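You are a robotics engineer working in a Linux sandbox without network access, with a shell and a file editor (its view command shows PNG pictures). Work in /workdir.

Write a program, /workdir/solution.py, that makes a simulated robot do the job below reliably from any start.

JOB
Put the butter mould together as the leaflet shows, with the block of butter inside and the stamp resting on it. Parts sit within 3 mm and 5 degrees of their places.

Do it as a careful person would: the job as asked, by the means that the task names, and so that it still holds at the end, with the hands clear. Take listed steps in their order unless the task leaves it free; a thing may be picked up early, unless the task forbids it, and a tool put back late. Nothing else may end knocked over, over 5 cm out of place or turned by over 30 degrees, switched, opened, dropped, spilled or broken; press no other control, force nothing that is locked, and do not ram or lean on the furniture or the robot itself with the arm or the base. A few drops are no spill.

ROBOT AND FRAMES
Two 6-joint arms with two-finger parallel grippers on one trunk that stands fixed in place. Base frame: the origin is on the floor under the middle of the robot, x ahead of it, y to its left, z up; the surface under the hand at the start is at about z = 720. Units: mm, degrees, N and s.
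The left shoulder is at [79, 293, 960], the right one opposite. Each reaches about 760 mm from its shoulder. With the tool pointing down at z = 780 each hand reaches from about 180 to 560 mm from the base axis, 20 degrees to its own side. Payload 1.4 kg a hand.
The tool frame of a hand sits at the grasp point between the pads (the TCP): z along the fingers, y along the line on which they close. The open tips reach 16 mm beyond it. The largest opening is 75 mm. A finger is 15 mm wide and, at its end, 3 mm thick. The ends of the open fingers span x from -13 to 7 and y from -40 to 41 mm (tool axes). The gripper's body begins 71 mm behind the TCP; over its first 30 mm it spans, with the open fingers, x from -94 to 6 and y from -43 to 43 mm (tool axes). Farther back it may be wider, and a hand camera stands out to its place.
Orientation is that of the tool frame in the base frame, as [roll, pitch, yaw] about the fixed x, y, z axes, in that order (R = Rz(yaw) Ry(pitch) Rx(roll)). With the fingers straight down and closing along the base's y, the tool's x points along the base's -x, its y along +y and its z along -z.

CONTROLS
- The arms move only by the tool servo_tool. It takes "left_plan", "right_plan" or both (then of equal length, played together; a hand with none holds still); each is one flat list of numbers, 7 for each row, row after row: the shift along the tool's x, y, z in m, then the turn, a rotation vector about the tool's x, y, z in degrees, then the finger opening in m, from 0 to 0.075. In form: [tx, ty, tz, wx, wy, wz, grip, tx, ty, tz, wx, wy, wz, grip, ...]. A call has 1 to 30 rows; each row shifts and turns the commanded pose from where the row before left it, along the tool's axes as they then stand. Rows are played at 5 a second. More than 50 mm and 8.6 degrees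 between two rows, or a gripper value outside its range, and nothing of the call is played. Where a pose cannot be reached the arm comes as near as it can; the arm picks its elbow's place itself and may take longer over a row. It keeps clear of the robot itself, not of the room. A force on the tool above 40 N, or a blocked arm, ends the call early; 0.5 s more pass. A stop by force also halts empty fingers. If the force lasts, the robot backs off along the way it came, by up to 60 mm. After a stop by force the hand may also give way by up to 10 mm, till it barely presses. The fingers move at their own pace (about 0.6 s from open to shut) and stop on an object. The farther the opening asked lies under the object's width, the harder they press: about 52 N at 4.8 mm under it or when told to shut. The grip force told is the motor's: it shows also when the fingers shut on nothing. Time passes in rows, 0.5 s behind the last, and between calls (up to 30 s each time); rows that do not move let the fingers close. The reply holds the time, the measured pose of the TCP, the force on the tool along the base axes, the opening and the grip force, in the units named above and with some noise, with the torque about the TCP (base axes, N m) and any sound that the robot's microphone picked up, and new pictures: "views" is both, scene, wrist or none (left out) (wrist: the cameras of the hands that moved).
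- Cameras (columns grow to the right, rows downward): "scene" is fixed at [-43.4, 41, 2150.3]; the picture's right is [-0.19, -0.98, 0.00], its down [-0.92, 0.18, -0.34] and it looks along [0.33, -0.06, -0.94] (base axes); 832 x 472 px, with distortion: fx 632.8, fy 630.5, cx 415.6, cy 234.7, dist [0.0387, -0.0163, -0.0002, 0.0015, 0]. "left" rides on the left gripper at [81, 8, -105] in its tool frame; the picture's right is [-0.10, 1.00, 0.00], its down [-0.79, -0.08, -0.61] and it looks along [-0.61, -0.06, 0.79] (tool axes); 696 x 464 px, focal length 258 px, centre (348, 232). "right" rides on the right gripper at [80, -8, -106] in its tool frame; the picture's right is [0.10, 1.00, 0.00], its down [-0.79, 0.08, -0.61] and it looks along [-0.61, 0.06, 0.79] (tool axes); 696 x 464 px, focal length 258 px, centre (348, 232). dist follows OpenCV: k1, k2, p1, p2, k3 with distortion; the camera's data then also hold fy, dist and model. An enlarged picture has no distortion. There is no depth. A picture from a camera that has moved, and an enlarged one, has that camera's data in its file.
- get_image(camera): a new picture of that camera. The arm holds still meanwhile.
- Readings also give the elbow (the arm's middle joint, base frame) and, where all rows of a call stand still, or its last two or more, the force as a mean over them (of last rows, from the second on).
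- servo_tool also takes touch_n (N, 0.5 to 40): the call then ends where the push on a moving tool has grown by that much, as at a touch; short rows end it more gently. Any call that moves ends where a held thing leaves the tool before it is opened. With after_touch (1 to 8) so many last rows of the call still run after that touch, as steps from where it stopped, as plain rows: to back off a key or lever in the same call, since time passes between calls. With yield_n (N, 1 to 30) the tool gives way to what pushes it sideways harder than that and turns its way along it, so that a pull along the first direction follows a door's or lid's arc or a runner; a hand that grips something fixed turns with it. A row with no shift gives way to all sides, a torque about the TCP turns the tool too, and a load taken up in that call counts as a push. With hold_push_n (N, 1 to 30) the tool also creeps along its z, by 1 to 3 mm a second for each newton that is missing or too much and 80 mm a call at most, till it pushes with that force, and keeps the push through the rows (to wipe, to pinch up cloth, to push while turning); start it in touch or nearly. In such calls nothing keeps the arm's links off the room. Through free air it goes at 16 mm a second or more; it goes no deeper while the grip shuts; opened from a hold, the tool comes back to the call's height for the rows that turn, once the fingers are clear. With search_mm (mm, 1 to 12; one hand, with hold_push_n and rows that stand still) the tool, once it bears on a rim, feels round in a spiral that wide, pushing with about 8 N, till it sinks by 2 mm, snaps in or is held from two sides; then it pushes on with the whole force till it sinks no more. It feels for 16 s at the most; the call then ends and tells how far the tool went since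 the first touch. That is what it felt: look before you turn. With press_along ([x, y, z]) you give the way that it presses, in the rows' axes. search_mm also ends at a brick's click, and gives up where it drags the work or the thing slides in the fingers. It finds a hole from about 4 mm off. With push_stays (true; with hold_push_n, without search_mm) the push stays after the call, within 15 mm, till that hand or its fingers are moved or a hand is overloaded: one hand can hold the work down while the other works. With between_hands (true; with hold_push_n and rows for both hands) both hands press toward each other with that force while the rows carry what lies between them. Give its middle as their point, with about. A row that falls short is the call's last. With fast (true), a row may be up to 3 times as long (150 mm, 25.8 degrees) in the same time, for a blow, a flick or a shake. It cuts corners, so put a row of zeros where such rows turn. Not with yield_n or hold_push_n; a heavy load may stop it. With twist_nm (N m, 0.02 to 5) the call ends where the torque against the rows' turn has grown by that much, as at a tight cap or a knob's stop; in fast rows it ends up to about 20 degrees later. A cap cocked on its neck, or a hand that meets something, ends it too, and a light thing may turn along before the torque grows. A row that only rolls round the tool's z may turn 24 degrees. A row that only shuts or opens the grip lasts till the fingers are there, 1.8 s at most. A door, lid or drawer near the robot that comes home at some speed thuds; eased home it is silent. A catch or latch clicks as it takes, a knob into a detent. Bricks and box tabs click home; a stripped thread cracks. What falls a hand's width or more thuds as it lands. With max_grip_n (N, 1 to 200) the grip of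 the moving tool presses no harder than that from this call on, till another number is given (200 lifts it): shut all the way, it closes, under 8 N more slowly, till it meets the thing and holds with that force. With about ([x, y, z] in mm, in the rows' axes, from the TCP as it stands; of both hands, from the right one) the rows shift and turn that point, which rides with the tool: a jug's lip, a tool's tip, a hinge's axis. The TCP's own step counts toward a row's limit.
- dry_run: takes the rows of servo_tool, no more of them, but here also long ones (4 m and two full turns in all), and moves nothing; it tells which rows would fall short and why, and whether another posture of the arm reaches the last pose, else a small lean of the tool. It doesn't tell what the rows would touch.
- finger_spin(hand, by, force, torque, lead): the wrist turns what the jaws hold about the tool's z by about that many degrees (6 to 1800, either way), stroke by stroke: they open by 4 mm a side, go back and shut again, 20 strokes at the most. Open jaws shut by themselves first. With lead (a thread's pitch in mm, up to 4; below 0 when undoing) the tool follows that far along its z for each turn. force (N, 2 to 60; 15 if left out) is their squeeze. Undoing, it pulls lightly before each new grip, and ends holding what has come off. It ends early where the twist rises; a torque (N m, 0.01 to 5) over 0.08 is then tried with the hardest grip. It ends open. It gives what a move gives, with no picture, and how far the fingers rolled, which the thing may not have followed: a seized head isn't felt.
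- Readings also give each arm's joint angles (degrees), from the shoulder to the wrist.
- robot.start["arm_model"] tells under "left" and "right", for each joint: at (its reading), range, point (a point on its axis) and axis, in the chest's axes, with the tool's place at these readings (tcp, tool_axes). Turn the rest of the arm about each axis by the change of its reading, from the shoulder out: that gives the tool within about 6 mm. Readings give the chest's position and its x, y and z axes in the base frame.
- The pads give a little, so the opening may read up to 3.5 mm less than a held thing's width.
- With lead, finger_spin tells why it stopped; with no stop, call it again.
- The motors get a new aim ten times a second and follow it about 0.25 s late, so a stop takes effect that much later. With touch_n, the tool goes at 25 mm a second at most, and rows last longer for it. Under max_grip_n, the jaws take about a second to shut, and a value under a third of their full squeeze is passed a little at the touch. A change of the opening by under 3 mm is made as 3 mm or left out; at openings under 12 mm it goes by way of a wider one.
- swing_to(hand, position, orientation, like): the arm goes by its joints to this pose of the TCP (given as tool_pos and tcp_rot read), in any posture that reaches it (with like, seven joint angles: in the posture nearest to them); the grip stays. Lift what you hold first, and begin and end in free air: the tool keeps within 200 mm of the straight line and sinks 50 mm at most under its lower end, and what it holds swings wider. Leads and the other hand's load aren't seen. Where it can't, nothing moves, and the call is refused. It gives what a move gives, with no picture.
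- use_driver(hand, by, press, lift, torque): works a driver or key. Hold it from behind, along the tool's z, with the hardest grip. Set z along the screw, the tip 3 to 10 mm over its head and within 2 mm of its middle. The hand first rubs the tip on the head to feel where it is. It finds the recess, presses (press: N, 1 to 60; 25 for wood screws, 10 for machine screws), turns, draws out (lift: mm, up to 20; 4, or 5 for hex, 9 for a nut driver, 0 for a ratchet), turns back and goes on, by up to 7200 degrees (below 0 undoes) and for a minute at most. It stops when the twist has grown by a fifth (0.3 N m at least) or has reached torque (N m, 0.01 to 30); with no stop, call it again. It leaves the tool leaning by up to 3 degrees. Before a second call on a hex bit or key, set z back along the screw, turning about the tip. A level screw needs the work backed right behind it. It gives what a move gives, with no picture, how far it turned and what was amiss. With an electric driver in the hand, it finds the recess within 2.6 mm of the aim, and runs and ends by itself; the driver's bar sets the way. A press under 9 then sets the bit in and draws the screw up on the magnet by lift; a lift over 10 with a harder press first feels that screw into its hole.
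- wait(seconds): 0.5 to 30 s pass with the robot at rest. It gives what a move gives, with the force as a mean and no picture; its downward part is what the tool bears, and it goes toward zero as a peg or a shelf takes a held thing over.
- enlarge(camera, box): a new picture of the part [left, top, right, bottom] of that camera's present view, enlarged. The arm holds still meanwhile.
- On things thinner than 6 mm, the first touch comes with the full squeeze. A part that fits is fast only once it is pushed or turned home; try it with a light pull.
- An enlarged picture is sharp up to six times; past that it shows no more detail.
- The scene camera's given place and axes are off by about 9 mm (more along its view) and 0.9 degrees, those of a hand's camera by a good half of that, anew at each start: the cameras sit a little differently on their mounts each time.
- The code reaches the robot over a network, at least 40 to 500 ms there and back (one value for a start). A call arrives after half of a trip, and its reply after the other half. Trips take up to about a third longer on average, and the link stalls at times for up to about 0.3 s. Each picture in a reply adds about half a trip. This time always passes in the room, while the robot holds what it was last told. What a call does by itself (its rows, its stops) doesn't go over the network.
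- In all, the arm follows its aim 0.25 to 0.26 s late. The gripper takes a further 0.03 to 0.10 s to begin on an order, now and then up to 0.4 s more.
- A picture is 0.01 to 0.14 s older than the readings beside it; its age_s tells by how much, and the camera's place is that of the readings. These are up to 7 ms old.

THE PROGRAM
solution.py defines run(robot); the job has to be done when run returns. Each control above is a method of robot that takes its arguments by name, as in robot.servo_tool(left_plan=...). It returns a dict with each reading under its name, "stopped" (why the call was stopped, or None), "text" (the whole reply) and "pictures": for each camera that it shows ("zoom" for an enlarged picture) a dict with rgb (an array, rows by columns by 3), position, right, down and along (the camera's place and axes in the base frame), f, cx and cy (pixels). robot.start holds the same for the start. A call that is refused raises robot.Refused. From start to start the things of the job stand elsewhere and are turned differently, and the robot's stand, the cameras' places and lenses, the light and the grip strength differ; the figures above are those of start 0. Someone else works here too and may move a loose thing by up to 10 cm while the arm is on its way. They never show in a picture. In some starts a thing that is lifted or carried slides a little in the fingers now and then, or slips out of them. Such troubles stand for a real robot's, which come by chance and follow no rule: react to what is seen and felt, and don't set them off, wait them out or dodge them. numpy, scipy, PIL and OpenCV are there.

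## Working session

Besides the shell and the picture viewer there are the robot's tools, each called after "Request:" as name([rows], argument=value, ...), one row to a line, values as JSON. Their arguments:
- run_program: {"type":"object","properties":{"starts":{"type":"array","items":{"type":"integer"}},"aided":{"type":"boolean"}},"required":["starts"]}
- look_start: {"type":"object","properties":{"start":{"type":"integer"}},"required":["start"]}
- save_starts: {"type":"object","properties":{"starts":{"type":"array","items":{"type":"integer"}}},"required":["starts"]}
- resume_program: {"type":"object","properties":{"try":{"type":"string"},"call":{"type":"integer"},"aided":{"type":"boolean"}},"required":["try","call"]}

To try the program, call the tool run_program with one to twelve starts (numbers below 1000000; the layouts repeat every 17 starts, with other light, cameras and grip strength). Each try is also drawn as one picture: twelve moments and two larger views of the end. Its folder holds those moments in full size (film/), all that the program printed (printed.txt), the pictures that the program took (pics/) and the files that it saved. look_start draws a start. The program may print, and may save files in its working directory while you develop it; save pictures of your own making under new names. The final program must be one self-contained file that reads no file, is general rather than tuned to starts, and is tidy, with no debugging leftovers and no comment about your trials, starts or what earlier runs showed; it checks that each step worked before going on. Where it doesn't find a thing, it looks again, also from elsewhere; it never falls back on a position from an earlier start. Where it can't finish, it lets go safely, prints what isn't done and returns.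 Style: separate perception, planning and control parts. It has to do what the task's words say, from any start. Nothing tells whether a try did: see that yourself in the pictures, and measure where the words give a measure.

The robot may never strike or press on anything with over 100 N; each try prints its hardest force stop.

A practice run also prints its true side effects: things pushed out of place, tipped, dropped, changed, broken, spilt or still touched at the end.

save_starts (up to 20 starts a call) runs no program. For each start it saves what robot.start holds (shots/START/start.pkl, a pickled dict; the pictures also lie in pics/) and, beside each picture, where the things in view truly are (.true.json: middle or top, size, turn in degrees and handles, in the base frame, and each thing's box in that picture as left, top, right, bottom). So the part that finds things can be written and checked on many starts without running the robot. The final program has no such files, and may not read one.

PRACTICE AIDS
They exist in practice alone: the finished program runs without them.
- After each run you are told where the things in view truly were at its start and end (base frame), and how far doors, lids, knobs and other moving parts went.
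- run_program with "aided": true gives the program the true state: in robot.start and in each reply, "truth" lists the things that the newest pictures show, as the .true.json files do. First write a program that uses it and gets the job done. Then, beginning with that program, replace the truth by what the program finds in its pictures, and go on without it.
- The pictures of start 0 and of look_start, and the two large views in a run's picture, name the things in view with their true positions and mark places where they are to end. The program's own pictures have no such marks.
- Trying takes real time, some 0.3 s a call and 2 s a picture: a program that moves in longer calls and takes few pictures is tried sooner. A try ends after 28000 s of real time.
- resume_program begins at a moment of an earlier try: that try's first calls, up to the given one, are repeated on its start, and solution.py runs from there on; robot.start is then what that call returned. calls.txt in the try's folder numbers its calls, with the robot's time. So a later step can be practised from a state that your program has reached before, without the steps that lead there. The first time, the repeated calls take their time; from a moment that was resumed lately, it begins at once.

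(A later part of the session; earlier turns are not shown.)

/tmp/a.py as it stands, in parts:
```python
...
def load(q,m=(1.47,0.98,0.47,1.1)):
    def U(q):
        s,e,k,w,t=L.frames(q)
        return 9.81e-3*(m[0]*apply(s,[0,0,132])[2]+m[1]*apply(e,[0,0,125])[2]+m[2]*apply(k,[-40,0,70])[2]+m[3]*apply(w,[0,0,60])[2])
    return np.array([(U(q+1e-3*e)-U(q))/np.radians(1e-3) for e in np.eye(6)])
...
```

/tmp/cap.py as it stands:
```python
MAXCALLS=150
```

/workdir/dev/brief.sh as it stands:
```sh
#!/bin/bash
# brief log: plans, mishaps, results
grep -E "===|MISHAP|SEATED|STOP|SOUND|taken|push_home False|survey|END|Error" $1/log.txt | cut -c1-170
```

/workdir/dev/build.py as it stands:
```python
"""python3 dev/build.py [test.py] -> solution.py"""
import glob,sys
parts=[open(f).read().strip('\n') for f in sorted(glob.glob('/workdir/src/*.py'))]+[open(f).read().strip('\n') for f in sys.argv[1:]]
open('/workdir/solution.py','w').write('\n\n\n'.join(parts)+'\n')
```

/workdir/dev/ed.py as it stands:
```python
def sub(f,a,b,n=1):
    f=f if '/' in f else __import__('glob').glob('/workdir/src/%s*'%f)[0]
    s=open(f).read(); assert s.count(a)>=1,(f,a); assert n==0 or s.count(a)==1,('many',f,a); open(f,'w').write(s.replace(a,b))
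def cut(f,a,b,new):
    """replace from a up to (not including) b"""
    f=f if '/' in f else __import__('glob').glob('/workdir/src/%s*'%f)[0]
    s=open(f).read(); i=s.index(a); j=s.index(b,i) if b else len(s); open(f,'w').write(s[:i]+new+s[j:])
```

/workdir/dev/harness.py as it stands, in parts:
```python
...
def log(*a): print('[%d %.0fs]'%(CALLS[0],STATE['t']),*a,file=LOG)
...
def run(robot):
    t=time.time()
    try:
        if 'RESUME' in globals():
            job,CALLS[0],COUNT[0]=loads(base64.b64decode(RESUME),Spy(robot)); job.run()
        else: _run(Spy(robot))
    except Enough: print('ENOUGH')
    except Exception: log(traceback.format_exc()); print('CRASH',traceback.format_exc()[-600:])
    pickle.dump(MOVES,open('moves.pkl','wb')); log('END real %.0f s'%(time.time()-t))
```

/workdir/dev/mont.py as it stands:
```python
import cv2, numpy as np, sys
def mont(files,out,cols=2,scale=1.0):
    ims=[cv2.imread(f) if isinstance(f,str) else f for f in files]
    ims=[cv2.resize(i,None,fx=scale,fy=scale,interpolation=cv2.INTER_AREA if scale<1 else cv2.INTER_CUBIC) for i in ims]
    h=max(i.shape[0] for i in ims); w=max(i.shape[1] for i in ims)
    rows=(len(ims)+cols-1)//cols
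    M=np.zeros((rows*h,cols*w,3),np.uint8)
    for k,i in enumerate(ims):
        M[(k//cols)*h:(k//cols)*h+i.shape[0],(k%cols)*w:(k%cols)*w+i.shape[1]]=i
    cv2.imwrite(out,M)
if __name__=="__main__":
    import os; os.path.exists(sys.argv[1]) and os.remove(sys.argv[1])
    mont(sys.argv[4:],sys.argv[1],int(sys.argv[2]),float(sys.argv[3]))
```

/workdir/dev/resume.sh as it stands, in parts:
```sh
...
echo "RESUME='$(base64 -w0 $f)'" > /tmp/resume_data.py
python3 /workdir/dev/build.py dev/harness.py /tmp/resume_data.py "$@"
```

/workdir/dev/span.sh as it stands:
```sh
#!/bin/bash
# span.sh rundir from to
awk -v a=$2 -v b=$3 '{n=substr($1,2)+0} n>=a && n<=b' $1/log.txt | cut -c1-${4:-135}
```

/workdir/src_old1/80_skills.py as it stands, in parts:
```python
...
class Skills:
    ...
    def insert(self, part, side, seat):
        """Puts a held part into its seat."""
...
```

```bash
cd /workdir && ls shots | head -50 | tr '\n' ' '; ls shots/0 shots/0/pics; python3 - <<'EOF'
import json,glob,numpy as np
for s in range(17):
    T={}
    for f in glob.glob(f'shots/{s}/pics/*.true.json'):
        d=json.load(open(f))
        d=d if isinstance(d,list) else d.get('things',d)
        for t in d: T[(t['name'],tuple(np.round(t.get('centre',t.get('top',[0,0,0])))))]=t
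    if s==0: print(sorted(set(k[0] for k in T)))
    p=[k for k in T if 'pail' in k[0]]
    if not p: print(s,'no pail'); continue
    c=np.array(p[0][1])
    o=sorted((round(np.linalg.norm((np.array(k[1])-c)[:2])),k[0]) for k in T if k is not p[0])
    print(s,c,T[p[0]].get('size'),o[:2])
EOF
```

```text
0 1 10 11 12 13 14 15 16 2 3 4 5 6 7 8 9 shots/0:
pics
start.pkl

shots/0/pics:
000_left.json
000_left.png
000_left.true.json
000_right.json
000_right.png
000_right.true.json
000_scene.json
000_scene.png
000_scene.true.json
['block of cold butter', 'butter mould base', 'butter slab', 'butter stamp', 'dark end board', 'grooved side board', 'long board rack', 'mould hoop', 'short board rack']
0 no pail
1 no pail
2 no pail
3 no pail
4 no pail
5 no pail
6 no pail
7 no pail
8 no pail
9 no pail
10 no pail
11 no pail
12 no pail
13 no pail
14 no pail
15 no pail
16 no pail
```

```bash
cd /workdir && python3 dev/mont.py /tmp/m.jpg 3 0.62 $(for s in 0 1 2 3 4 5 6 7 8 9 10 11 12 13 14 15 16; do echo shots/$s/pics/000_scene.png; done)
```

```text
(no output)
```

View /tmp/m.jpg

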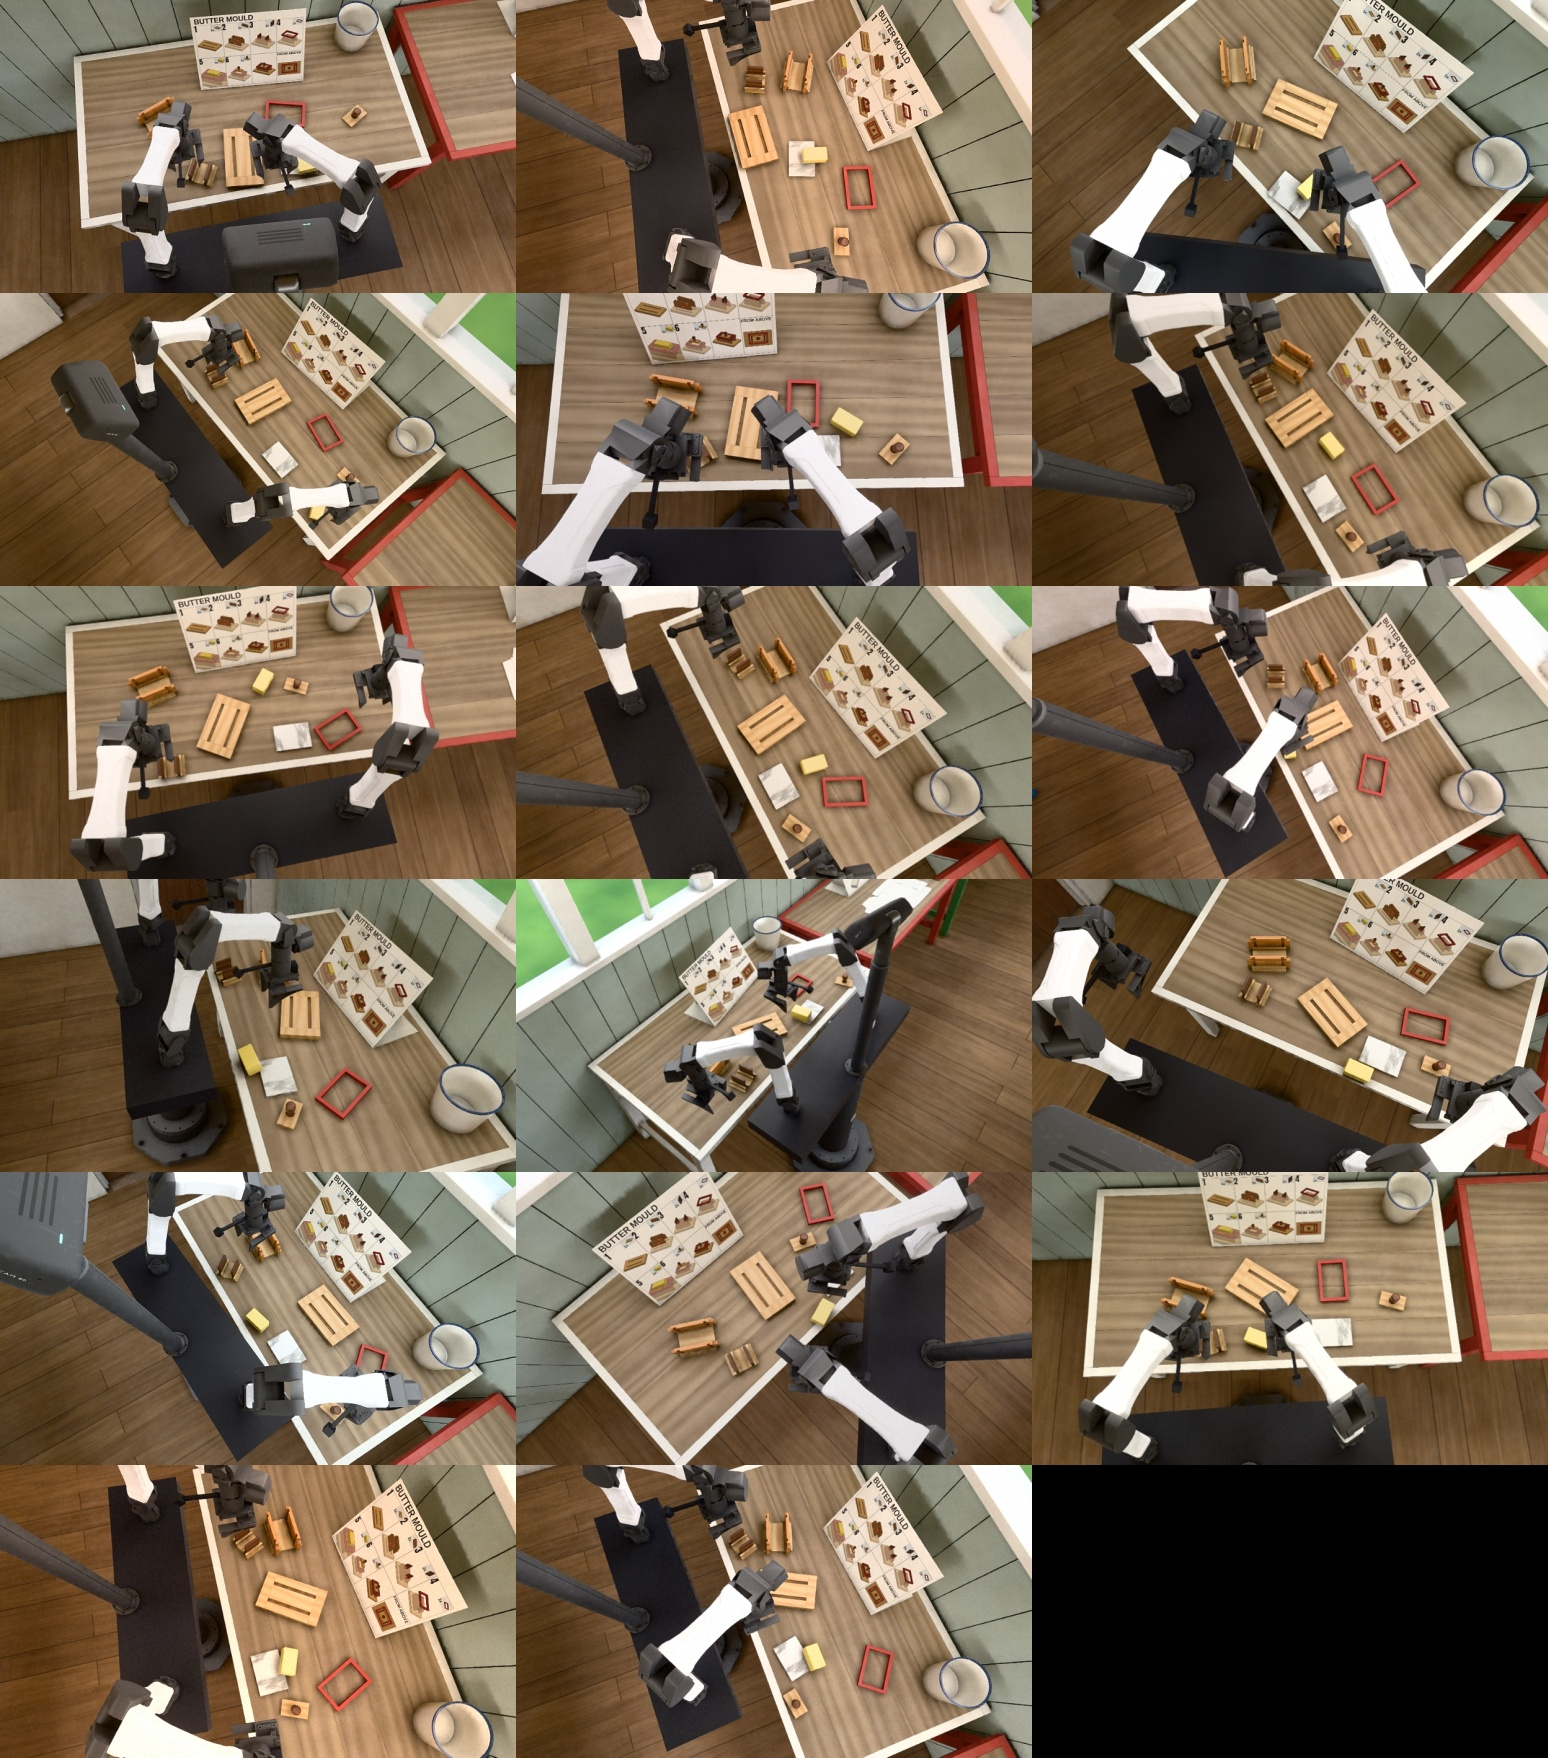

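```bash
cd /workdir && df -h . | tail -1 && du -sh runs && python3 - <<'EOF'
import sys; sys.path.insert(0,'dev')
from ed import *
sub('dev/harness.py',"log('END real %.0f s'%(time.time()-t))","log('END real %.0f s cpu %.0f s'%(time.time()-t,time.process_time()))")
EOF
echo "MAXCALLS=620" > /tmp/cap.py; python3 dev/build.py dev/harness.py /tmp/cap.py && python3 -c "import solution"
```

```text
/dev/vda        252G  2.6G   79G   4% /
1007M	runs
```

Request:
run_program(starts=[0,2,3,4,7,8,9,10], aided=true)

```text
start 0: the program ran to its end; ended at 665 s after 361 calls; force stops 0; side effects: none; picture: runs/022_start0/film.png
truly, at the start (base frame, mm): butter mould base middle [416.0, -8.0, 731.0], turned -6.0 degrees; grooved side board middle [656.0, 289.0, 763.0], turned -67.0 degrees; dark end board middle [369.0, 131.0, 758.0], turned -116.0 degrees; grooved side board middle [582.0, 258.0, 763.0], turned -67.0 degrees; dark end board middle [395.0, 185.0, 758.0], turned -116.0 degrees; mould hoop middle [563.0, -204.0, 728.0], turned -105.0 degrees; block of cold butter middle [334.0, -241.0, 753.0], turned 93.0 degrees; butter stamp middle [504.0, -473.0, 749.0], turned 121.0 degrees; short board rack middle [382.0, 158.0, 732.0], turned -26.0 degrees; butter slab middle [358.0, -213.0, 725.0], turned -100.0 degrees; long board rack middle [619.0, 273.0, 732.0], turned -67.0 degrees
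truly, at the end (base frame, mm): butter mould base middle [416.0, -7.0, 731.0], turned -7.0 degrees; grooved side board middle [419.0, 27.0, 767.0], turned -7.0 degrees; dark end board middle [363.0, -1.0, 772.0], turned 174.0 degrees; grooved side board middle [411.0, -40.0, 767.0], turned 173.0 degrees; dark end board middle [467.0, -12.0, 772.0], turned 173.0 degrees; mould hoop middle [415.0, -7.0, 794.0], turned -7.0 degrees; block of cold butter middle [415.0, -7.0, 765.0], turned 174.0 degrees; butter stamp middle [414.0, -5.0, 817.0], turned -6.0 degrees; butter slab middle [358.0, -213.0, 725.0], turned -100.0 degrees; short board rack middle [382.0, 158.0, 732.0], turned -26.0 degrees; long board rack middle [618.0, 273.0, 732.0], turned -67.0 degrees
The mould is put together.

start 2: the program ran to its end; ended at 1334 s after 620 calls; force stops 0; side effects: bm side0 was dropped, not set down; bm side1 was dropped, not set down; picture: runs/022_start2/film.png
truly, at the start (base frame, mm): butter mould base middle [629.0, -29.0, 731.0], turned -108.0 degrees; grooved side board middle [780.0, 175.0, 763.0], turned -167.0 degrees; dark end board middle [510.0, 117.0, 758.0], turned -97.0 degrees; grooved side board middle [762.0, 253.0, 763.0], turned -167.0 degrees; dark end board middle [517.0, 177.0, 758.0], turned -97.0 degrees; mould hoop middle [400.0, -368.0, 728.0], turned 131.0 degrees; block of cold butter middle [364.0, -94.0, 751.0], turned -41.0 degrees; butter stamp middle [207.0, -198.0, 749.0], turned -137.0 degrees; butter slab middle [328.0, -35.0, 725.0], turned -122.0 degrees; short board rack middle [513.0, 147.0, 732.0], turned -7.0 degrees
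truly, at the end (base frame, mm): butter mould base middle [628.0, -30.0, 731.0], turned -108.0 degrees; grooved side board middle [335.0, -399.0, 755.0], turned -170.0 degrees; dark end board middle [278.0, -376.0, 760.0], turned -170.0 degrees; grooved side board middle [321.0, -328.0, 755.0], turned 10.0 degrees; dark end board middle [379.0, -355.0, 752.0], turned -169.0 degrees; mould hoop middle [328.0, -366.0, 783.0], turned 10.0 degrees; block of cold butter middle [626.0, -33.0, 765.0], turned 72.0 degrees; butter stamp middle [207.0, -198.0, 749.0], turned -137.0 degrees; whey pail middle [494.0, -639.0, 790.0], turned -131.0 degrees; short board rack middle [514.0, 150.0, 732.0], turned -6.0 degrees
Trouble: the end board is not where it was
Trouble: the end board is not where it was
Trouble: the butter is not in its seat
Trouble: the base is nowhere to be seen
Trouble: the base is nowhere to be seen
ENOUGH

start 3: the program ran to its end; ended at 1499 s after 574 calls; force stops 0; side effects: none; picture: runs/022_start3/film.png
truly, at the start (base frame, mm): butter mould base middle [487.0, 50.0, 731.0], turned 173.0 degrees; grooved side board middle [614.0, 312.0, 763.0], turned -104.0 degrees; dark end board middle [384.0, 261.0, 758.0], turned -100.0 degrees; grooved side board middle [537.0, 331.0, 763.0], turned -104.0 degrees; dark end board middle [395.0, 320.0, 758.0], turned -100.0 degrees; mould hoop middle [621.0, -243.0, 728.0], turned 79.0 degrees; block of cold butter middle [367.0, -486.0, 743.0], turned -145.0 degrees; butter stamp middle [561.0, -468.0, 749.0], turned 97.0 degrees; short board rack middle [390.0, 291.0, 732.0], turned -10.0 degrees; long board rack middle [575.0, 321.0, 732.0], turned -104.0 degrees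; butter slab middle [376.0, -220.0, 725.0], turned -88.0 degrees
truly, at the end (base frame, mm): butter mould base middle [489.0, 50.0, 731.0], turned 172.0 degrees; grooved side board middle [451.0, -345.0, 755.0], turned 169.0 degrees; dark end board middle [407.0, -298.0, 760.0], turned 169.0 degrees; grooved side board middle [464.0, -274.0, 763.0], turned -10.0 degrees; dark end board middle [509.0, -324.0, 767.0], turned 169.0 degrees; mould hoop middle [457.0, -318.0, 787.0], turned 169.0 degrees; block of cold butter middle [486.0, 50.0, 765.0], turned 172.0 degrees; butter stamp middle [561.0, -468.0, 749.0], turned 97.0 degrees; short board rack middle [390.0, 292.0, 732.0], turned -11.0 degrees; butter slab middle [376.0, -220.0, 725.0], turned -88.0 degrees; long board rack middle [580.0, 320.0, 732.0], turned -103.0 degrees
Trouble: the butter is not in its seat
Trouble: the base is nowhere to be seen
Trouble: the base is nowhere to be seen
Trouble: the base is nowhere to be seen
Trouble: the base is nowhere to be seen
Trouble: the base is nowhere to be seen
Trouble: the base is nowhere to be seen
Not in place: butter, stamp

start 4: the program ran to its end; ended at 708 s after 370 calls; force stops 0; side effects: none; picture: runs/022_start4/film.png
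truly, at the start (base frame, mm): butter mould base middle [485.0, 19.0, 731.0], turned 172.0 degrees; grooved side board middle [608.0, 262.0, 763.0], turned -100.0 degrees; dark end board middle [397.0, 165.0, 758.0], turned -58.0 degrees; grooved side board middle [530.0, 276.0, 763.0], turned -100.0 degrees; dark end board middle [366.0, 216.0, 758.0], turned -58.0 degrees; mould hoop middle [553.0, -147.0, 728.0], turned -2.0 degrees; block of cold butter middle [488.0, -282.0, 743.0], turned 58.0 degrees; butter stamp middle [404.0, -434.0, 749.0], turned -43.0 degrees; butter slab middle [397.0, -194.0, 725.0], turned -89.0 degrees; short board rack middle [382.0, 190.0, 732.0], turned 32.0 degrees; long board rack middle [569.0, 269.0, 732.0], turned -100.0 degrees
truly, at the end (base frame, mm): butter mould base middle [484.0, 20.0, 731.0], turned 172.0 degrees; grooved side board middle [479.0, -14.0, 767.0], turned 172.0 degrees; dark end board middle [535.0, 12.0, 772.0], turned -8.0 degrees; grooved side board middle [489.0, 52.0, 767.0], turned -8.0 degrees; dark end board middle [433.0, 26.0, 772.0], turned 172.0 degrees; mould hoop middle [484.0, 20.0, 794.0], turned -8.0 degrees; block of cold butter middle [483.0, 19.0, 765.0], turned -8.0 degrees; butter stamp middle [483.0, 18.0, 817.0], turned -8.0 degrees; butter slab middle [397.0, -194.0, 725.0], turned -89.0 degrees; short board rack middle [382.0, 190.0, 732.0], turned 32.0 degrees; long board rack middle [571.0, 269.0, 732.0], turned -100.0 degrees
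Trouble: the hoop left the fingers
Trouble: the fingers did not close on the butter
The mould is put together.

start 7: the program ran to its end; ended at 740 s after 390 calls; force stops 0; side effects: bm butter is still touched; picture: runs/022_start7/film.png
truly, at the start (base frame, mm): butter mould base middle [468.0, 63.0, 731.0], turned -171.0 degrees; grooved side board middle [651.0, 295.0, 763.0], turned -89.0 degrees; dark end board middle [477.0, 329.0, 758.0], turned -79.0 degrees; grooved side board middle [571.0, 294.0, 763.0], turned -89.0 degrees; dark end board middle [466.0, 388.0, 758.0], turned -79.0 degrees; mould hoop middle [585.0, -289.0, 728.0], turned 155.0 degrees; block of cold butter middle [531.0, -152.0, 743.0], turned -11.0 degrees; butter stamp middle [366.0, -318.0, 749.0], turned -63.0 degrees; short board rack middle [471.0, 358.0, 732.0], turned 11.0 degrees; long board rack middle [611.0, 294.0, 732.0], turned -89.0 degrees; butter slab middle [381.0, -160.0, 725.0], turned -89.0 degrees
truly, at the end (base frame, mm): butter mould base middle [467.0, 64.0, 731.0], turned -172.0 degrees; grooved side board middle [472.0, 31.0, 767.0], turned -172.0 degrees; dark end board middle [416.0, 56.0, 772.0], turned -172.0 degrees; grooved side board middle [463.0, 97.0, 767.0], turned 8.0 degrees; dark end board middle [519.0, 71.0, 772.0], turned -172.0 degrees; mould hoop middle [468.0, 64.0, 794.0], turned -172.0 degrees; block of cold butter middle [463.0, 65.0, 837.0], turned 8.0 degrees; butter stamp middle [366.0, -318.0, 749.0], turned -63.0 degrees; butter slab middle [381.0, -160.0, 725.0], turned -89.0 degrees; long board rack middle [578.0, 263.0, 732.0], turned -131.0 degrees; short board rack middle [471.0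, 358.0, 732.0], turned 11.0 degrees; butter mould leaflet middle [825.0, -20.0, 853.0], turned -83.0 degrees
CRASH e)
                         ~~~~~~~~~~~~~^^^^^^^^^^^^^^^^^^^^^^^^^^^^^^^^^^^^^^^^^^^^^^
    u, s, vh = gufunc(a, signature=signature)
               ~~~~~~^^^^^^^^^^^^^^^^^^^^^^^^
    raise LinAlgError("SVD did not converge")
numpy.linalg.LinAlgError: SVD did not converge

start 8: the program ran to its end; ended at 757 s after 402 calls; force stops 0; side effects: none; picture: runs/022_start8/film.png
truly, at the start (base frame, mm): butter mould base middle [520.0, -124.0, 731.0], turned -4.0 degrees; grooved side board middle [676.0, 82.0, 763.0], turned -95.0 degrees; dark end board middle [442.0, 158.0, 758.0], turned -121.0 degrees; grooved side board middle [596.0, 89.0, 763.0], turned -95.0 degrees; dark end board middle [473.0, 210.0, 758.0], turned -121.0 degrees; mould hoop middle [586.0, -418.0, 728.0], turned 45.0 degrees; block of cold butter middle [340.0, -141.0, 743.0], turned -116.0 degrees; butter stamp middle [350.0, -525.0, 749.0], turned -88.0 degrees; butter slab middle [378.0, -327.0, 725.0], turned -94.0 degrees; short board rack middle [458.0, 184.0, 732.0], turned -31.0 degrees
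truly, at the end (base frame, mm): butter mould base middle [520.0, -123.0, 731.0], turned -4.0 degrees; grooved side board middle [517.0, -157.0, 767.0], turned 176.0 degrees; dark end board middle [572.0, -128.0, 772.0], turned -4.0 degrees; grooved side board middle [522.0, -90.0, 767.0], turned -4.0 degrees; dark end board middle [467.0, -120.0, 772.0], turned 176.0 degrees; mould hoop middle [520.0, -123.0, 794.0], turned 176.0 degrees; block of cold butter middle [518.0, -123.0, 765.0], turned 176.0 degrees; butter stamp middle [521.0, -125.0, 817.0], turned -4.0 degrees; butter slab middle [378.0, -327.0, 725.0], turned -94.0 degrees; short board rack middle [459.0, 185.0, 732.0], turned -32.0 degrees
The mould is put together.

start 9: the program ran to its end; ended at 470 s after 196 calls; force stops 0; side effects: none; picture: runs/022_start9/film.png
truly, at the start (base frame, mm): butter mould base middle [534.0, -118.0, 731.0], turned -110.0 degrees; grooved side board middle [551.0, 132.0, 763.0], turned -101.0 degrees; dark end board middle [332.0, 141.0, 758.0], turned -76.0 degrees; grooved side board middle [472.0, 147.0, 763.0], turned -101.0 degrees; dark end board middle [318.0, 199.0, 758.0], turned -76.0 degrees; mould hoop middle [548.0, -475.0, 728.0], turned 31.0 degrees; block of cold butter middle [298.0, -286.0, 749.0], turned -85.0 degrees; butter stamp middle [364.0, -500.0, 749.0], turned 52.0 degrees; butter slab middle [368.0, -358.0, 725.0], turned -94.0 degrees; short board rack middle [325.0, 170.0, 732.0], turned 14.0 degrees; long board rack middle [511.0, 140.0, 732.0], turned -101.0 degrees; butter mould leaflet middle [786.0, -114.0, 853.0], turned -82.0 degrees
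truly, at the end (base frame, mm): butter mould base middle [425.0, -56.0, 731.0], turned -107.0 degrees; grooved side board middle [394.0, -46.0, 767.0], turned 73.0 degrees; dark end board middle [332.0, 142.0, 758.0], turned -76.0 degrees; grooved side board middle [422.0, 102.0, 750.0], turned 165.0 degrees; dark end board middle [317.0, 200.0, 758.0], turned -76.0 degrees; mould hoop middle [548.0, -475.0, 728.0], turned 31.0 degrees; block of cold butter middle [298.0, -286.0, 749.0], turned -85.0 degrees; butter stamp middle [364.0, -500.0, 749.0], turned 52.0 degrees; butter slab middle [368.0, -358.0, 725.0], turned -94.0 degrees; short board rack middle [325.0, 171.0, 732.0], turned 14.0 degrees; long board rack middle [511.0, 140.0, 732.0], turned -101.0 degrees
Trouble: the side board left the fingers
Trouble: the side board lies otherwise than thought
Trouble: the side board is not where it was
Trouble: the side board is nowhere to be seen
Trouble: the side board lies otherwise than thought
Trouble: no hand has a way to make the next step
Trouble: no hand has a way to make the next step
Trouble: no hand has a way to make the next step
Trouble: no hand has a way to make the next step
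Trouble: no hand has a way to make the next step
Trouble: no hand has a way to make the next step
Not in place: side board, end board, end board, hoop, butter, stamp

start 10: the program ran to its end; ended at 1397 s after 620 calls; force stops 1, the hardest at 42 N; side effects: none; picture: runs/022_start10/film.png
truly, at the start (base frame, mm): butter mould base middle [456.0, 2.0, 731.0], turned -119.0 degrees; grooved side board middle [535.0, 302.0, 763.0], turned -85.0 degrees; dark end board middle [351.0, 225.0, 758.0], turned -82.0 degrees; grooved side board middle [455.0, 296.0, 763.0], turned -85.0 degrees; dark end board middle [343.0, 284.0, 758.0], turned -82.0 degrees; mould hoop middle [490.0, -351.0, 728.0], turned 87.0 degrees; block of cold butter middle [346.0, -190.0, 753.0], turned 8.0 degrees; butter stamp middle [300.0, -522.0, 749.0], turned -165.0 degrees; butter slab middle [337.0, -236.0, 725.0], turned -89.0 degrees; short board rack middle [347.0, 255.0, 732.0], turned 8.0 degrees; long board rack middle [495.0, 299.0, 732.0], turned -85.0 degrees
truly, at the end (base frame, mm): butter mould base middle [456.0, 2.0, 731.0], turned -119.0 degrees; grooved side board middle [308.0, -501.0, 755.0], turned 2.0 degrees; dark end board middle [357.0, -546.0, 750.0], turned 169.0 degrees; grooved side board middle [309.0, -590.0, 755.0], turned 179.0 degrees; dark end board middle [257.0, -543.0, 762.0], turned -179.0 degrees; mould hoop middle [308.0, -533.0, 789.0], turned 2.0 degrees; block of cold butter middle [524.0, -110.0, 744.0], turned 45.0 degrees; butter stamp middle [296.0, -545.0, 749.0], turned -165.0 degrees; butter slab middle [337.0, -236.0, 725.0], turned -89.0 degrees; long board rack middle [495.0, 299.0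, 732.0], turned -85.0 degrees; short board rack middle [347.0, 257.0, 732.0], turned 9.0 degrees; butter mould leaflet middle [776.0, -94.0, 853.0], turned -82.0 degrees
Trouble: the left arm was stopped: stopped in row 9 (left hand): the held thing left the tool; the commanded pose is now the measured one
Trouble: the butter left the fingers
Trouble: the fingers did not close on the stamp
Trouble: the right arm was stopped: stopped in row 7 (right hand): the force on the tool passed its limit at 42 N (the readings are from after the stop); the commanded pose is now the measured one
Trouble: the stamp is not where it was
Trouble: the base is nowhere to be seen
Trouble: the base is nowhere to be seen
Trouble: the base is nowhere to be seen
Trouble: the base is nowhere to be seen
ENOUGH
```

```bash
cd /workdir; for s in 2 3 10 7; do echo "--- $s"; dev/brief.sh runs/022_start$s | grep -v survey | cut -c1-150; done
```

```text
--- 2
[15 8s] === PLAN side board left cost 6.6 [ 42.5  -0.   56.6  76.1  -0.  163.1] TABLE [452.1  65.3] [365.  82.]
[27 69s]  taken, width 11.3 in hand [-0.5 -0.2  3.8 -0.1  1.2  0.2]
[34 82s] === PLAN side board right cost 2.0 [-26.2   0.   57.7   0.  -40.    0. ] SEAT [ -0.  -33.5]
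[47 108s]  taken, width 11.3 in hand [ 1.8  0.   0.3 -0.1  0.  -0.1]
[83 170s]  SEATED side board
[83 170s] === PLAN side board left cost 11.2 [ 42.7  -0.   55.4  90.   -0.  155.9] TABLE [466.1  41.8] [345.   34.3]
[98 221s]  taken, width 11.3 in hand [ 2.  -0.3 -2.7 -0.3 -0.8 -0. ]
[105 236s] === PLAN side board right cost 4.6 [ 42.7  -0.   55.4  90.   -0.  155.9] SEAT [ 0.  33.5]
[119 262s]  taken, width 11.3 in hand [-0.5  0.1 -1.6  0.2 -0.   0.1]
[173 361s]  SEATED side board
[173 361s] === PLAN end board right cost 3.7 [ -2.2  -0.3  48.7   5.8 -40.   -2.1] SEAT [52.  0.]
[187 385s]  taken, width 9.0 in hand [1.1 0.3 2.5 0.2 0.3 0.2]
[215 442s]  > push_home False
[267 531s] MISHAP the end board is not where it was in _feel_along
[268 537s] === ONWARD end board right cost 0.6  SEAT [52.  0.]
[292 569s] MISHAP the end board is not where it was in _feel_along
[293 574s] === ONWARD end board right cost 2.5 [ -4.5   0.1  45.9  -0.3 -41.7   0.6] TABLE [ 561.5 -160.5] [156.2  23.7]
[300 615s] === PLAN end board right cost 2.0 [ -2.2   0.   48.7   0.  -40.    0. ] SEAT [52.  0.]
[312 630s]  taken, width 9.0 in hand [-0.5  0.  -1.2  0.1  0.1 -0. ]
[356 715s]  > push_home False
[388 774s]  SEATED end board
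[388 774s] === PLAN end board left cost 3.8 [ -2.5   0.   54.6   0.  -50.    0. ] SEAT [-52.   0.]
[401 798s]  taken, width 9.0 in hand [ 0.4 -0.2  0.2 -0.2  0.1 -0.1]
[429 840s]  SEATED end board
[429 840s] === PLAN hoop right cost 5.5 [ 73.1 -13.6  20.7  23.5 -23.5  87.8] SEAT [0. 0.]
[442 863s]  taken, width 10.9 in hand [-0.3 -2.2 -1.4 -0.3  0.7  0.4]
[463 900s]  SEATED hoop
[463 900s] === PLAN butter right cost 7.7 [ -6.7   0.   45.4   0.  -60.    0. ] SEAT [0. 0.]
[475 918s]  taken, width 48.0 in hand [-0.2  0.1  1.8  0.1  1.3 -0.1]
[508 964s] MISHAP the butter is not in its seat in _check_seated
[519 1006s] SOUND [('heard', 'thud, thud')]
[553 1110s] MISHAP the base is nowhere to be seen in _advance
[596 1251s] MISHAP the base is nowhere to be seen in _advance
[620 1334s] END real 3242 s cpu 391 s
--- 3
[15 7s] === PLAN side board left cost 1.3 [ 16.    0.   60.4   0.  -10.    0. ] SEAT [ -0.  -33.5]
[27 42s]  taken, width 11.4 in hand [ 2.5  0.7  0.1  0.6 -0.1  0. ]
[49 82s]  SEATED side board
[49 82s] === PLAN side board left cost 2.6 [   5.6   -0.4   58.7  -46.1    9.  -172.1] SEAT [ 0.  33.5]
[61 101s]  taken, width 11.4 in hand [-1.2 -0.3  0.7 -0.4 -0.   0.3]
[97 166s]  > push_home False
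[130 220s]  SEATED side board
[130 220s] === PLAN end board left cost 0.1 [  4.   -0.   51.4  15.7  -0.  179.3] SEAT [52.  0.]
[144 243s]  taken, width 9.1 in hand [-0.9  0.1 -1.2  0.1 -0.3 -0.3]
[177 299s]  SEATED end board
[177 299s] === PLAN end board left cost 2.6 [  2.2  -0.   48.7  61.6  -0.  169.1] SEAT [-52.   0.]
[189 319s]  taken, width 9.1 in hand [ 1.4  0.2 -0.9  0.2  0.  -0.3]
[218 377s]  SEATED end board
[218 377s] === PLAN hoop right cost 5.0 [-73.1  -5.6  20.7  23.5 -23.5  87.8] SEAT [0. 0.]
[231 403s]  taken, width 11.2 in hand [-0.   0.8  0.6 -0.1 -0.1 -0.2]
[252 441s]  > push_home False
[271 470s]  SEATED hoop
[271 470s] === PLAN butter right cost 7.7 [  6.7  -0.   45.4  90.   -0.  155.9] SEAT [0. 0.]
[284 495s]  taken, width 47.2 in hand [ 0.5  0.   0.5  0.  -1.6 -0. ]
[313 536s] MISHAP the butter is not in its seat in _check_seated
[315 548s] SOUND [('heard', 'thud')]
[357 705s] MISHAP the base is nowhere to be seen in _advance
[400 872s] MISHAP the base is nowhere to be seen in _advance
[443 1035s] MISHAP the base is nowhere to be seen in _advance
[486 1198s] MISHAP the base is nowhere to be seen in _advance
[530 1351s] MISHAP the base is nowhere to be seen in _advance
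[573 1487s] MISHAP the base is nowhere to be seen in _advance
[574 1499s] END real 3135 s cpu 602 s
--- 10
[15 9s] === PLAN side board left cost 0.0 [  3.  -0.  61.   0.   0. 180.] SEAT [ 0.  33.5]
[27 54s]  taken, width 11.4 in hand [-0.4 -0.5 -0.5 -0.7 -0.1  0.2]
[50 100s]  SEATED side board
[50 100s] === PLAN side board left cost 0.7 [  1.9  -0.   61.4 -15.7   0.  179.3] SEAT [ -0.  -33.5]
[63 124s]  taken, width 11.4 in hand [ 2.9 -0.2  0.2 -0.2  0.5  0.2]
[86 173s]  SEATED side board
[86 173s] === PLAN end board left cost 0.1 [  4.   -0.   51.4  15.7  -0.  179.3] SEAT [52.  0.]
[98 194s]  taken, width 9.1 in hand [-0.6  0.1 -1.  -0.  -0.4 -0. ]
[154 306s]  > push_home False
[178 363s]  > push_home False
[206 414s]  SEATED end board
[206 414s] === PLAN end board left cost 0.3 [  4.   -0.   51.4  15.7  -0.  179.3] SEAT [-52.   0.]
[218 434s]  taken, width 9.1 in hand [-1.   0.   0.2 -0.2  0.5 -0. ]
[247 483s]  SEATED end board
[247 483s] === PLAN hoop right cost 3.2 [-73.1   3.   23.   -0.   -0.  -90. ] SEAT [0. 0.]
[260 509s]  taken, width 11.0 in hand [-0.  -0.1 -0.1  0.  -0.3  0.1]
[281 546s]  SEATED hoop
[281 546s] === PLAN butter left cost 2.1 [ 0.4 -0.5 51.7  3.9 30.   1. ] SEAT [0. 0.]
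[302 598s] STOP servo_tool stopped in row 9 (left hand): the held thing left the tool; the commanded pose is now the measured one []
[302 598s] MISHAP the left arm was stopped: stopped in row 9 (left hand): the held thing left the tool; the commanded pose is now the measured one in 
[303 603s] MISHAP the butter left the fingers in rise
[323 640s] === PLAN butter right cost 2.3 [  4.   -0.   50.4  15.7  -0.  179.3] SEAT [0. 0.]
[338 670s]  taken, width 46.2 in hand [ 0.7 -0.1  5.5 -0.2 -0.8  0.1]
[371 722s]  SEATED butter
[371 722s] === PLAN stamp right cost 0.2 [  3.5  -2.   53.4  13.1  -3.5 149.5] SEAT [0. 0.]
[390 762s] MISHAP the fingers did not close on the stamp in take
[391 767s] === PLAN stamp right cost 0.4 [ -4.2  -2.4  52.6   5.2 -19.5  29.7] SEAT [0. 0.]
[410 797s] STOP servo_tool stopped in row 7 (right hand): the force on the tool passed its limit at 42 N (the readings are from after the stop); the c
[410 797s] MISHAP the right arm was stopped: stopped in row 7 (right hand): the force on the tool passed its limit at 42 N (the readings are from afte
[413 808s] === PLAN stamp right cost 0.5 [ -0.   -4.9  52.6  15.7 -15.7  89. ] SEAT [0. 0.]
[418 813s] MISHAP the stamp is not where it was in take
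[463 942s] MISHAP the base is nowhere to be seen in _advance
[507 1068s] MISHAP the base is nowhere to be seen in _advance
[551 1188s] MISHAP the base is nowhere to be seen in _advance
[594 1312s] MISHAP the base is nowhere to be seen in _advance
[620 1397s] END real 2988 s cpu 335 s
--- 7
[15 7s] === PLAN side board left cost 0.5 [-3.  -0.3 61.   3.   0.   0. ] SEAT [ -0.  -33.5]
[37 64s]  taken, width 11.4 in hand [ 0.3  0.3 -4.6  0.3 -0.1  0.1]
[61 110s]  SEATED side board
[61 110s] === PLAN long rack left cost 4.1 [-25.   40.   29.5   0.    0.    0. ] TABLE [584.8 259.5] [51.9 43. ]
[71 135s]  taken, width 27.4 in hand [ 0.2  0.  -0.5  0.  -0.4  0. ]
[77 149s] === PLAN side board left cost 1.2 [  5.6  -0.   58.7  46.6  -0.  173.9] SEAT [ 0.  33.5]
[89 167s]  taken, width 11.4 in hand [-1.1 -0.   3.6 -0.1 -0.   0.1]
[109 203s]  SEATED side board
[109 203s] === PLAN end board left cost 0.1 [  4.   -0.   51.4  15.7  -0.  179.3] SEAT [52.  0.]
[121 223s]  taken, width 9.1 in hand [-0.2 -0.2  0.  -0.4  0.3  0.3]
[153 284s]  > push_home False
[182 348s]  > push_home False
[212 402s]  > push_home False
[262 502s]  > push_home False
[291 553s]  SEATED end board
[291 553s] === PLAN end board left cost 0.4 [  4.9  -0.   50.6  31.3  -0.  177.3] SEAT [-52.   0.]
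[303 574s]  taken, width 9.1 in hand [-1.1 -0.2  1.9 -0.2  0.7  0.3]
[336 638s]  SEATED end board
[336 638s] === PLAN hoop right cost 3.6 [ 73.1   4.   22.4  -7.9  -7.9 -89.8] SEAT [0. 0.]
[349 664s]  taken, width 11.0 in hand [ 0.2 -1.5 -0.2  0.2 -0.3  0.6]
[371 704s]  SEATED hoop
[371 704s] === PLAN butter right cost 6.3 [ 14.9  -0.   49.6  31.3  -0.  177.3] SEAT [0. 0.]
[383 726s]  taken, width 47.9 in hand [-0.4  0.   3.1  0.1  0.9  0.3]
    raise LinAlgError("SVD did not converge")
numpy.linalg.LinAlgError: SVD did not converge
[390 740s] END real 1860 s cpu 59 s
```

```bash
cd /workdir && dev/span.sh runs/022_start3 284 315 150; echo; dev/span.sh runs/022_start10 355 375 150; tail -32 runs/022_start7/log.txt | grep -v "\^\^" | cut -c1-150
```

```text
[284 495s]    look 116 r Bu=0.83 Bu(-1,-2,-1)
[284 495s]  taken, width 47.2 in hand [ 0.5  0.   0.5  0.  -1.6 -0. ]
[284 495s]  > deliver
[287 505s]    look 117 l B=0.73 S=0.90 S=0.98 E=0.86 E=0.99 H=0.96 Bu=0.91 B(1,-2,-0) Bu<1,-2,0>
[288 505s]    look 118 r B=- S=1.00 S=1.00 E=0.75 E=- H=0.85 Bu=0.69 B(0,-2,-0) Bu<-0,-1,1>
[288 505s]   REL [ 8.8  3.4 79.6  2.8  0.2  0.5] base [489.1  48.2] 172.1
[288 505s]  > _land
[292 513s]    look 119 l B=0.75 S=0.95 S=0.98 E=0.93 E=0.98 H=0.96 Bu=0.96 B(0,-2,-0) Bu<0,1,1>
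[293 513s]    look 120 r B=- S=0.90 S=0.98 E=0.69 E=- H=0.82 Bu=0.60 B(0,-2,-0) Bu<1,-1,0>
[293 513s]   REL [-0.2  1.2 71.5  0.2 -0.1  0.2] base [489.2  48.3] 172.1
[295 516s]    look 121 l B=0.76 S=0.92 S=0.99 E=0.90 E=- H=0.87 Bu=0.93 B(0,-2,-0) Bu<0,-1,-0>
[296 516s]    look 122 r B=- S=0.83 S=1.00 E=0.97 E=- H=0.70 Bu=0.72 B(0,-2,-0) Bu<1,-1,-1>
[296 516s]   REL [-1.4  0.2 57.3  0.2  0.5 -0.1] base [489.2  48.3] 172.1
[296 516s]  > _feel_along
[298 518s]    look 123 l B=0.72 S=0.94 S=0.99 E=0.89 E=- H=0.92 Bu=0.89 B(0,-2,-0) Bu<1,-1,-0>
[299 518s]    look 124 r B=- S=0.91 S=1.00 E=0.96 E=- H=0.79 Bu=0.94 B(0,-2,-0) Bu<1,-1,0>
[299 518s]   REL [-0.2  0.5 50.   0.4  0.1 -0.2] base [489.1  48.1] 172.2
[299 518s]  > _feel_along
[301 521s]    look 125 l B=0.75 S=0.94 S=0.99 E=0.90 E=- H=0.87 Bu=0.96 B(0,-2,-0) Bu<3,-4,-2>
[302 521s]    look 126 r B=- S=0.98 S=0.96 E=0.98 E=- H=0.80 Bu=0.89 B(0,-2,-0) Bu<1,-2,-1>
[302 521s]   REL [ 0.9 -0.  37.9  0.3 -0.7 -0.2] base [489.3  48.2] 172.1
[302 521s]  > _feel_along
[304 523s]    look 127 l B=0.74 S=0.90 S=0.99 E=0.97 E=- H=0.93 Bu=1.00 B(0,-2,-0) Bu<2,-1,-0>
[305 523s]    look 128 r B=- S=0.87 S=0.80 E=0.90 E=- H=0.78 Bu=0.90 B(0,-2,-0) Bu<1,-1,-0>
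[305 523s]   REL [ 0.7  0.3 28.7  0.3 -0.5 -0.3] base [489.3  48.1] 172.2
[305 523s]  > push_home True
[305 523s]  > let_go
[309 536s]  > _check_seated
[310 536s]    look 129 l B=0.77 S=0.67 S=0.48 E=0.43 E=0.42 H=0.56 Bu=0.21 B(0,-2,-0) Bu<3,-1,-0>
[311 536s]    look 130 r B=- S=0.15 S=0.19 E=0.66 E=0.87 H=0.10 Bu=0.02 B(0,-2,-0) Bu<3,-1,-0>
[311 536s]   REL [-0.  0.  0.  0.  0.  0.] base [489.1  48.3] 172.1
[312 536s]    look 131 l B=0.74 S=0.56 S=0.47 E=0.26 E=0.25 H=0.45 Bu=0.38 B(0,-2,-0) Bu<3,-1,2>
[313 536s]    look 132 r B=- S=0.18 S=0.19 E=0.57 E=0.92 H=0.09 Bu=0.32 B(0,-2,-0) Bu<3,-1,2>
[313 536s]   REL [ 0.3  0.   1.7  0.1 -0.2 -0.4] base [489.1  48.4] 172.1
[313 536s] MISHAP the butter is not in its seat in _check_seated
[313 536s]  > rise
[313 536s]  > rise
[315 548s] SOUND [('heard', 'thud')]

[356 703s]    look 167 l B=0.62 S=0.88 S=0.90 E=0.95 E=- H=0.97 Bu=0.85 B(-5,5,-1) Bu<0,-2,-1>
[357 703s]    look 168 r B=- S=0.95 S=0.95 E=- E=0.79 H=0.80 Bu=0.80 B(-5,5,-1) Bu<-0,-1,-0>
[357 703s]   REL [ 0.6 -0.9 55.8  0.1 -0.1  0. ] base [450.7   6.7] 62.1
[357 703s]  > _feel_along
[359 706s]    look 169 l B=0.65 S=0.99 S=0.93 E=0.95 E=- H=0.97 Bu=0.77 B(-5,5,-1) Bu<0,-2,-0>
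[360 706s]    look 170 r B=- S=0.95 S=0.91 E=- E=0.72 H=0.97 Bu=0.70 B(-5,5,-1) Bu<-0,-2,0>
[360 706s]   REL [ 3.7 -2.9 42.  -0.  -0.9  0.1] base [450.8   6.8] 62.1
[360 706s]  > _feel_along
[362 709s]    look 171 l B=0.65 S=0.95 S=0.92 E=0.95 E=- H=0.97 Bu=0.88 B(-5,5,-0) Bu<0,-0,0>
[363 709s]    look 172 r B=- S=0.96 S=0.99 E=- E=0.74 H=0.97 Bu=0.72 B(-5,5,-0) Bu<0,-1,0>
[363 709s]   REL [ 1.4 -0.2 29.1  0.2 -0.8 -0.3] base [450.8   6.8] 62.1
[363 709s]  > push_home True
[363 709s]  > let_go
[367 722s]  > _check_seated
[368 722s]    look 173 l B=0.71 S=0.70 S=0.46 E=0.55 E=0.46 H=0.42 Bu=0.17 B(-5,5,-0) Bu<2,1,-0>
[369 722s]    look 174 r B=0.83 S=0.30 S=0.58 E=0.33 E=0.48 H=0.44 Bu=- B(-5,5,-0) Bu<1,-1,-0>
[369 722s]   REL [ 2.3 -0.  -0.2 -0.   0.  -0.1] base [450.7   7. ] 62.2
[370 722s]    look 175 l B=0.72 S=0.64 S=0.42 E=0.57 E=0.33 H=0.48 Bu=0.16 B(-5,5,-0) Bu<1,0,2>
[371 722s]    look 176 r B=0.86 S=0.24 S=0.55 E=0.31 E=0.37 H=0.42 Bu=0.63 B(-5,5,-0) Bu<1,-1,1>
[371 722s]   REL [ 2.7 -0.1  0.5  0.2 -0.5 -0.4] base [450.6   6.9] 62.2
[371 722s]  SEATED butter
[371 722s] === PLAN stamp right cost 0.2 [  3.5  -2.   53.4  13.1  -3.5 149.5] SEAT [0. 0.]
[374 738s]    look 177 r St=0.21 St(6,11,0)
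[375 738s]    look 178 r St=0.29 St(6,11,0)
  File "solution.py", line 1824, in _see_held
    if max(self._see_mould(side, part, seat), default=0) < self.world.SURE_FIT:
  File "solution.py", line 2142, in g
    try: r=f(self,*a,**k)
  File "solution.py", line 1815, in _see_mould
    looks = [world.look(other(side), things, np.vstack([focus, base.corners])), world.look(side, things, focus)]
  File "solution.py", line 1133, in look
    supports = self.fit(view, things)
  File "solution.py", line 2142, in g
    try: r=f(self,*a,**k)
  File "solution.py", line 1110, in fit
    supports = self._fit_once(view, things)
  File "solution.py", line 1094, in _fit_once
    results = fit_edges(self.belief, view, things, lambda: self.occluders(view.camera), self.rng)
  File "solution.py", line 719, in fit_edges
    change = search_edges(samples, view, root, rng)
  File "solution.py", line 677, in search_edges
    left, scale, right = np.linalg.svd(samples.jacobian @ root, full_matrices=False)
    u, s, vh = gufunc(a, signature=signature)
    raise LinAlgError("SVD did not converge")
numpy.linalg.LinAlgError: SVD did not converge

[390 740s] END real 1860 s cpu 59 s
```

```bash
cd /workdir && python3 dev/mont.py /tmp/m.jpg 2 0.9 runs/022_start3/ov_{127,128,129,130}.jpg runs/022_start10/ov_{171,172,173,174}.jpg; python3 - <<'EOF'
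import pickle,numpy as np
np.set_printoptions(precision=1,suppress=True,linewidth=200)
for s,lo,hi in((3,300,316),(10,358,372),(2,495,510),(0,0,999),(4,0,999),(8,0,999)):
    M=pickle.load(open(f'runs/022_start{s}/moves.pkl','rb'))
    for m in M:
        if 'q' in m and lo<=m['call']<=hi and (lo or (m['by'][0]=='let_go' and m['width']>40)): print(s,m['call'],m['by'],m['width'],m['force'])
EOF
sed -n 305,310p runs/022_start3/calls.txt | cut -c1-250
```

```text
3 300 ['_push_home', '_feel_along'] 47.2 [0.1, 0.6, -0.1]
3 303 ['_push_home', '_feel_along'] 47.2 [-0.1, 0.2, -0.9]
3 309 ['let_go', '_glide'] 51.9 [2.9, 2.2, -3.8]
3 314 ['rise', '_glide'] 51.9 [0.1, -0.2, -4.8]
3 315 ['park', 'travel'] 58.2 [1.9, -0.9, 0.1]
10 358 ['_insert', '_feel_along'] 46.2 [-1.9, -2.5, -1.9]
10 361 ['_push_home', '_feel_along'] 46.2 [-0.9, 0.5, -0.7]
10 367 ['let_go', '_glide'] 50.6 [-0.5, 0.5, -3.8]
2 495 ['_push_home', '_feel_along'] 48.0 [0.7, 0.1, -0.6]
2 498 ['_push_home', '_feel_along'] 48.0 [0.3, 0.3, -1.2]
2 504 ['let_go', '_glide'] 51.9 [3.8, 1.9, -3.6]
2 509 ['rise', '_glide'] 51.9 [-0.7, -0.1, -4.0]
2 510 ['park', 'travel'] 51.9 [2.4, -1.0, -1.5]
0 324 ['let_go', '_glide'] 58.0 [0.7, 0.5, -1.0]
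4 332 ['let_go', '_glide'] 56.6 [-0.7, -0.3, -1.0]
8 340 ['let_go', '_glide'] 58.7 [0.3, -0.3, -1.5]
305 524.0 s enlarge
306 525.7 s servo_tool
307 531.8 s servo_tool
308 533.0 s servo_tool
309 535.5 s servo_tool
310 535.6 s enlarge
```

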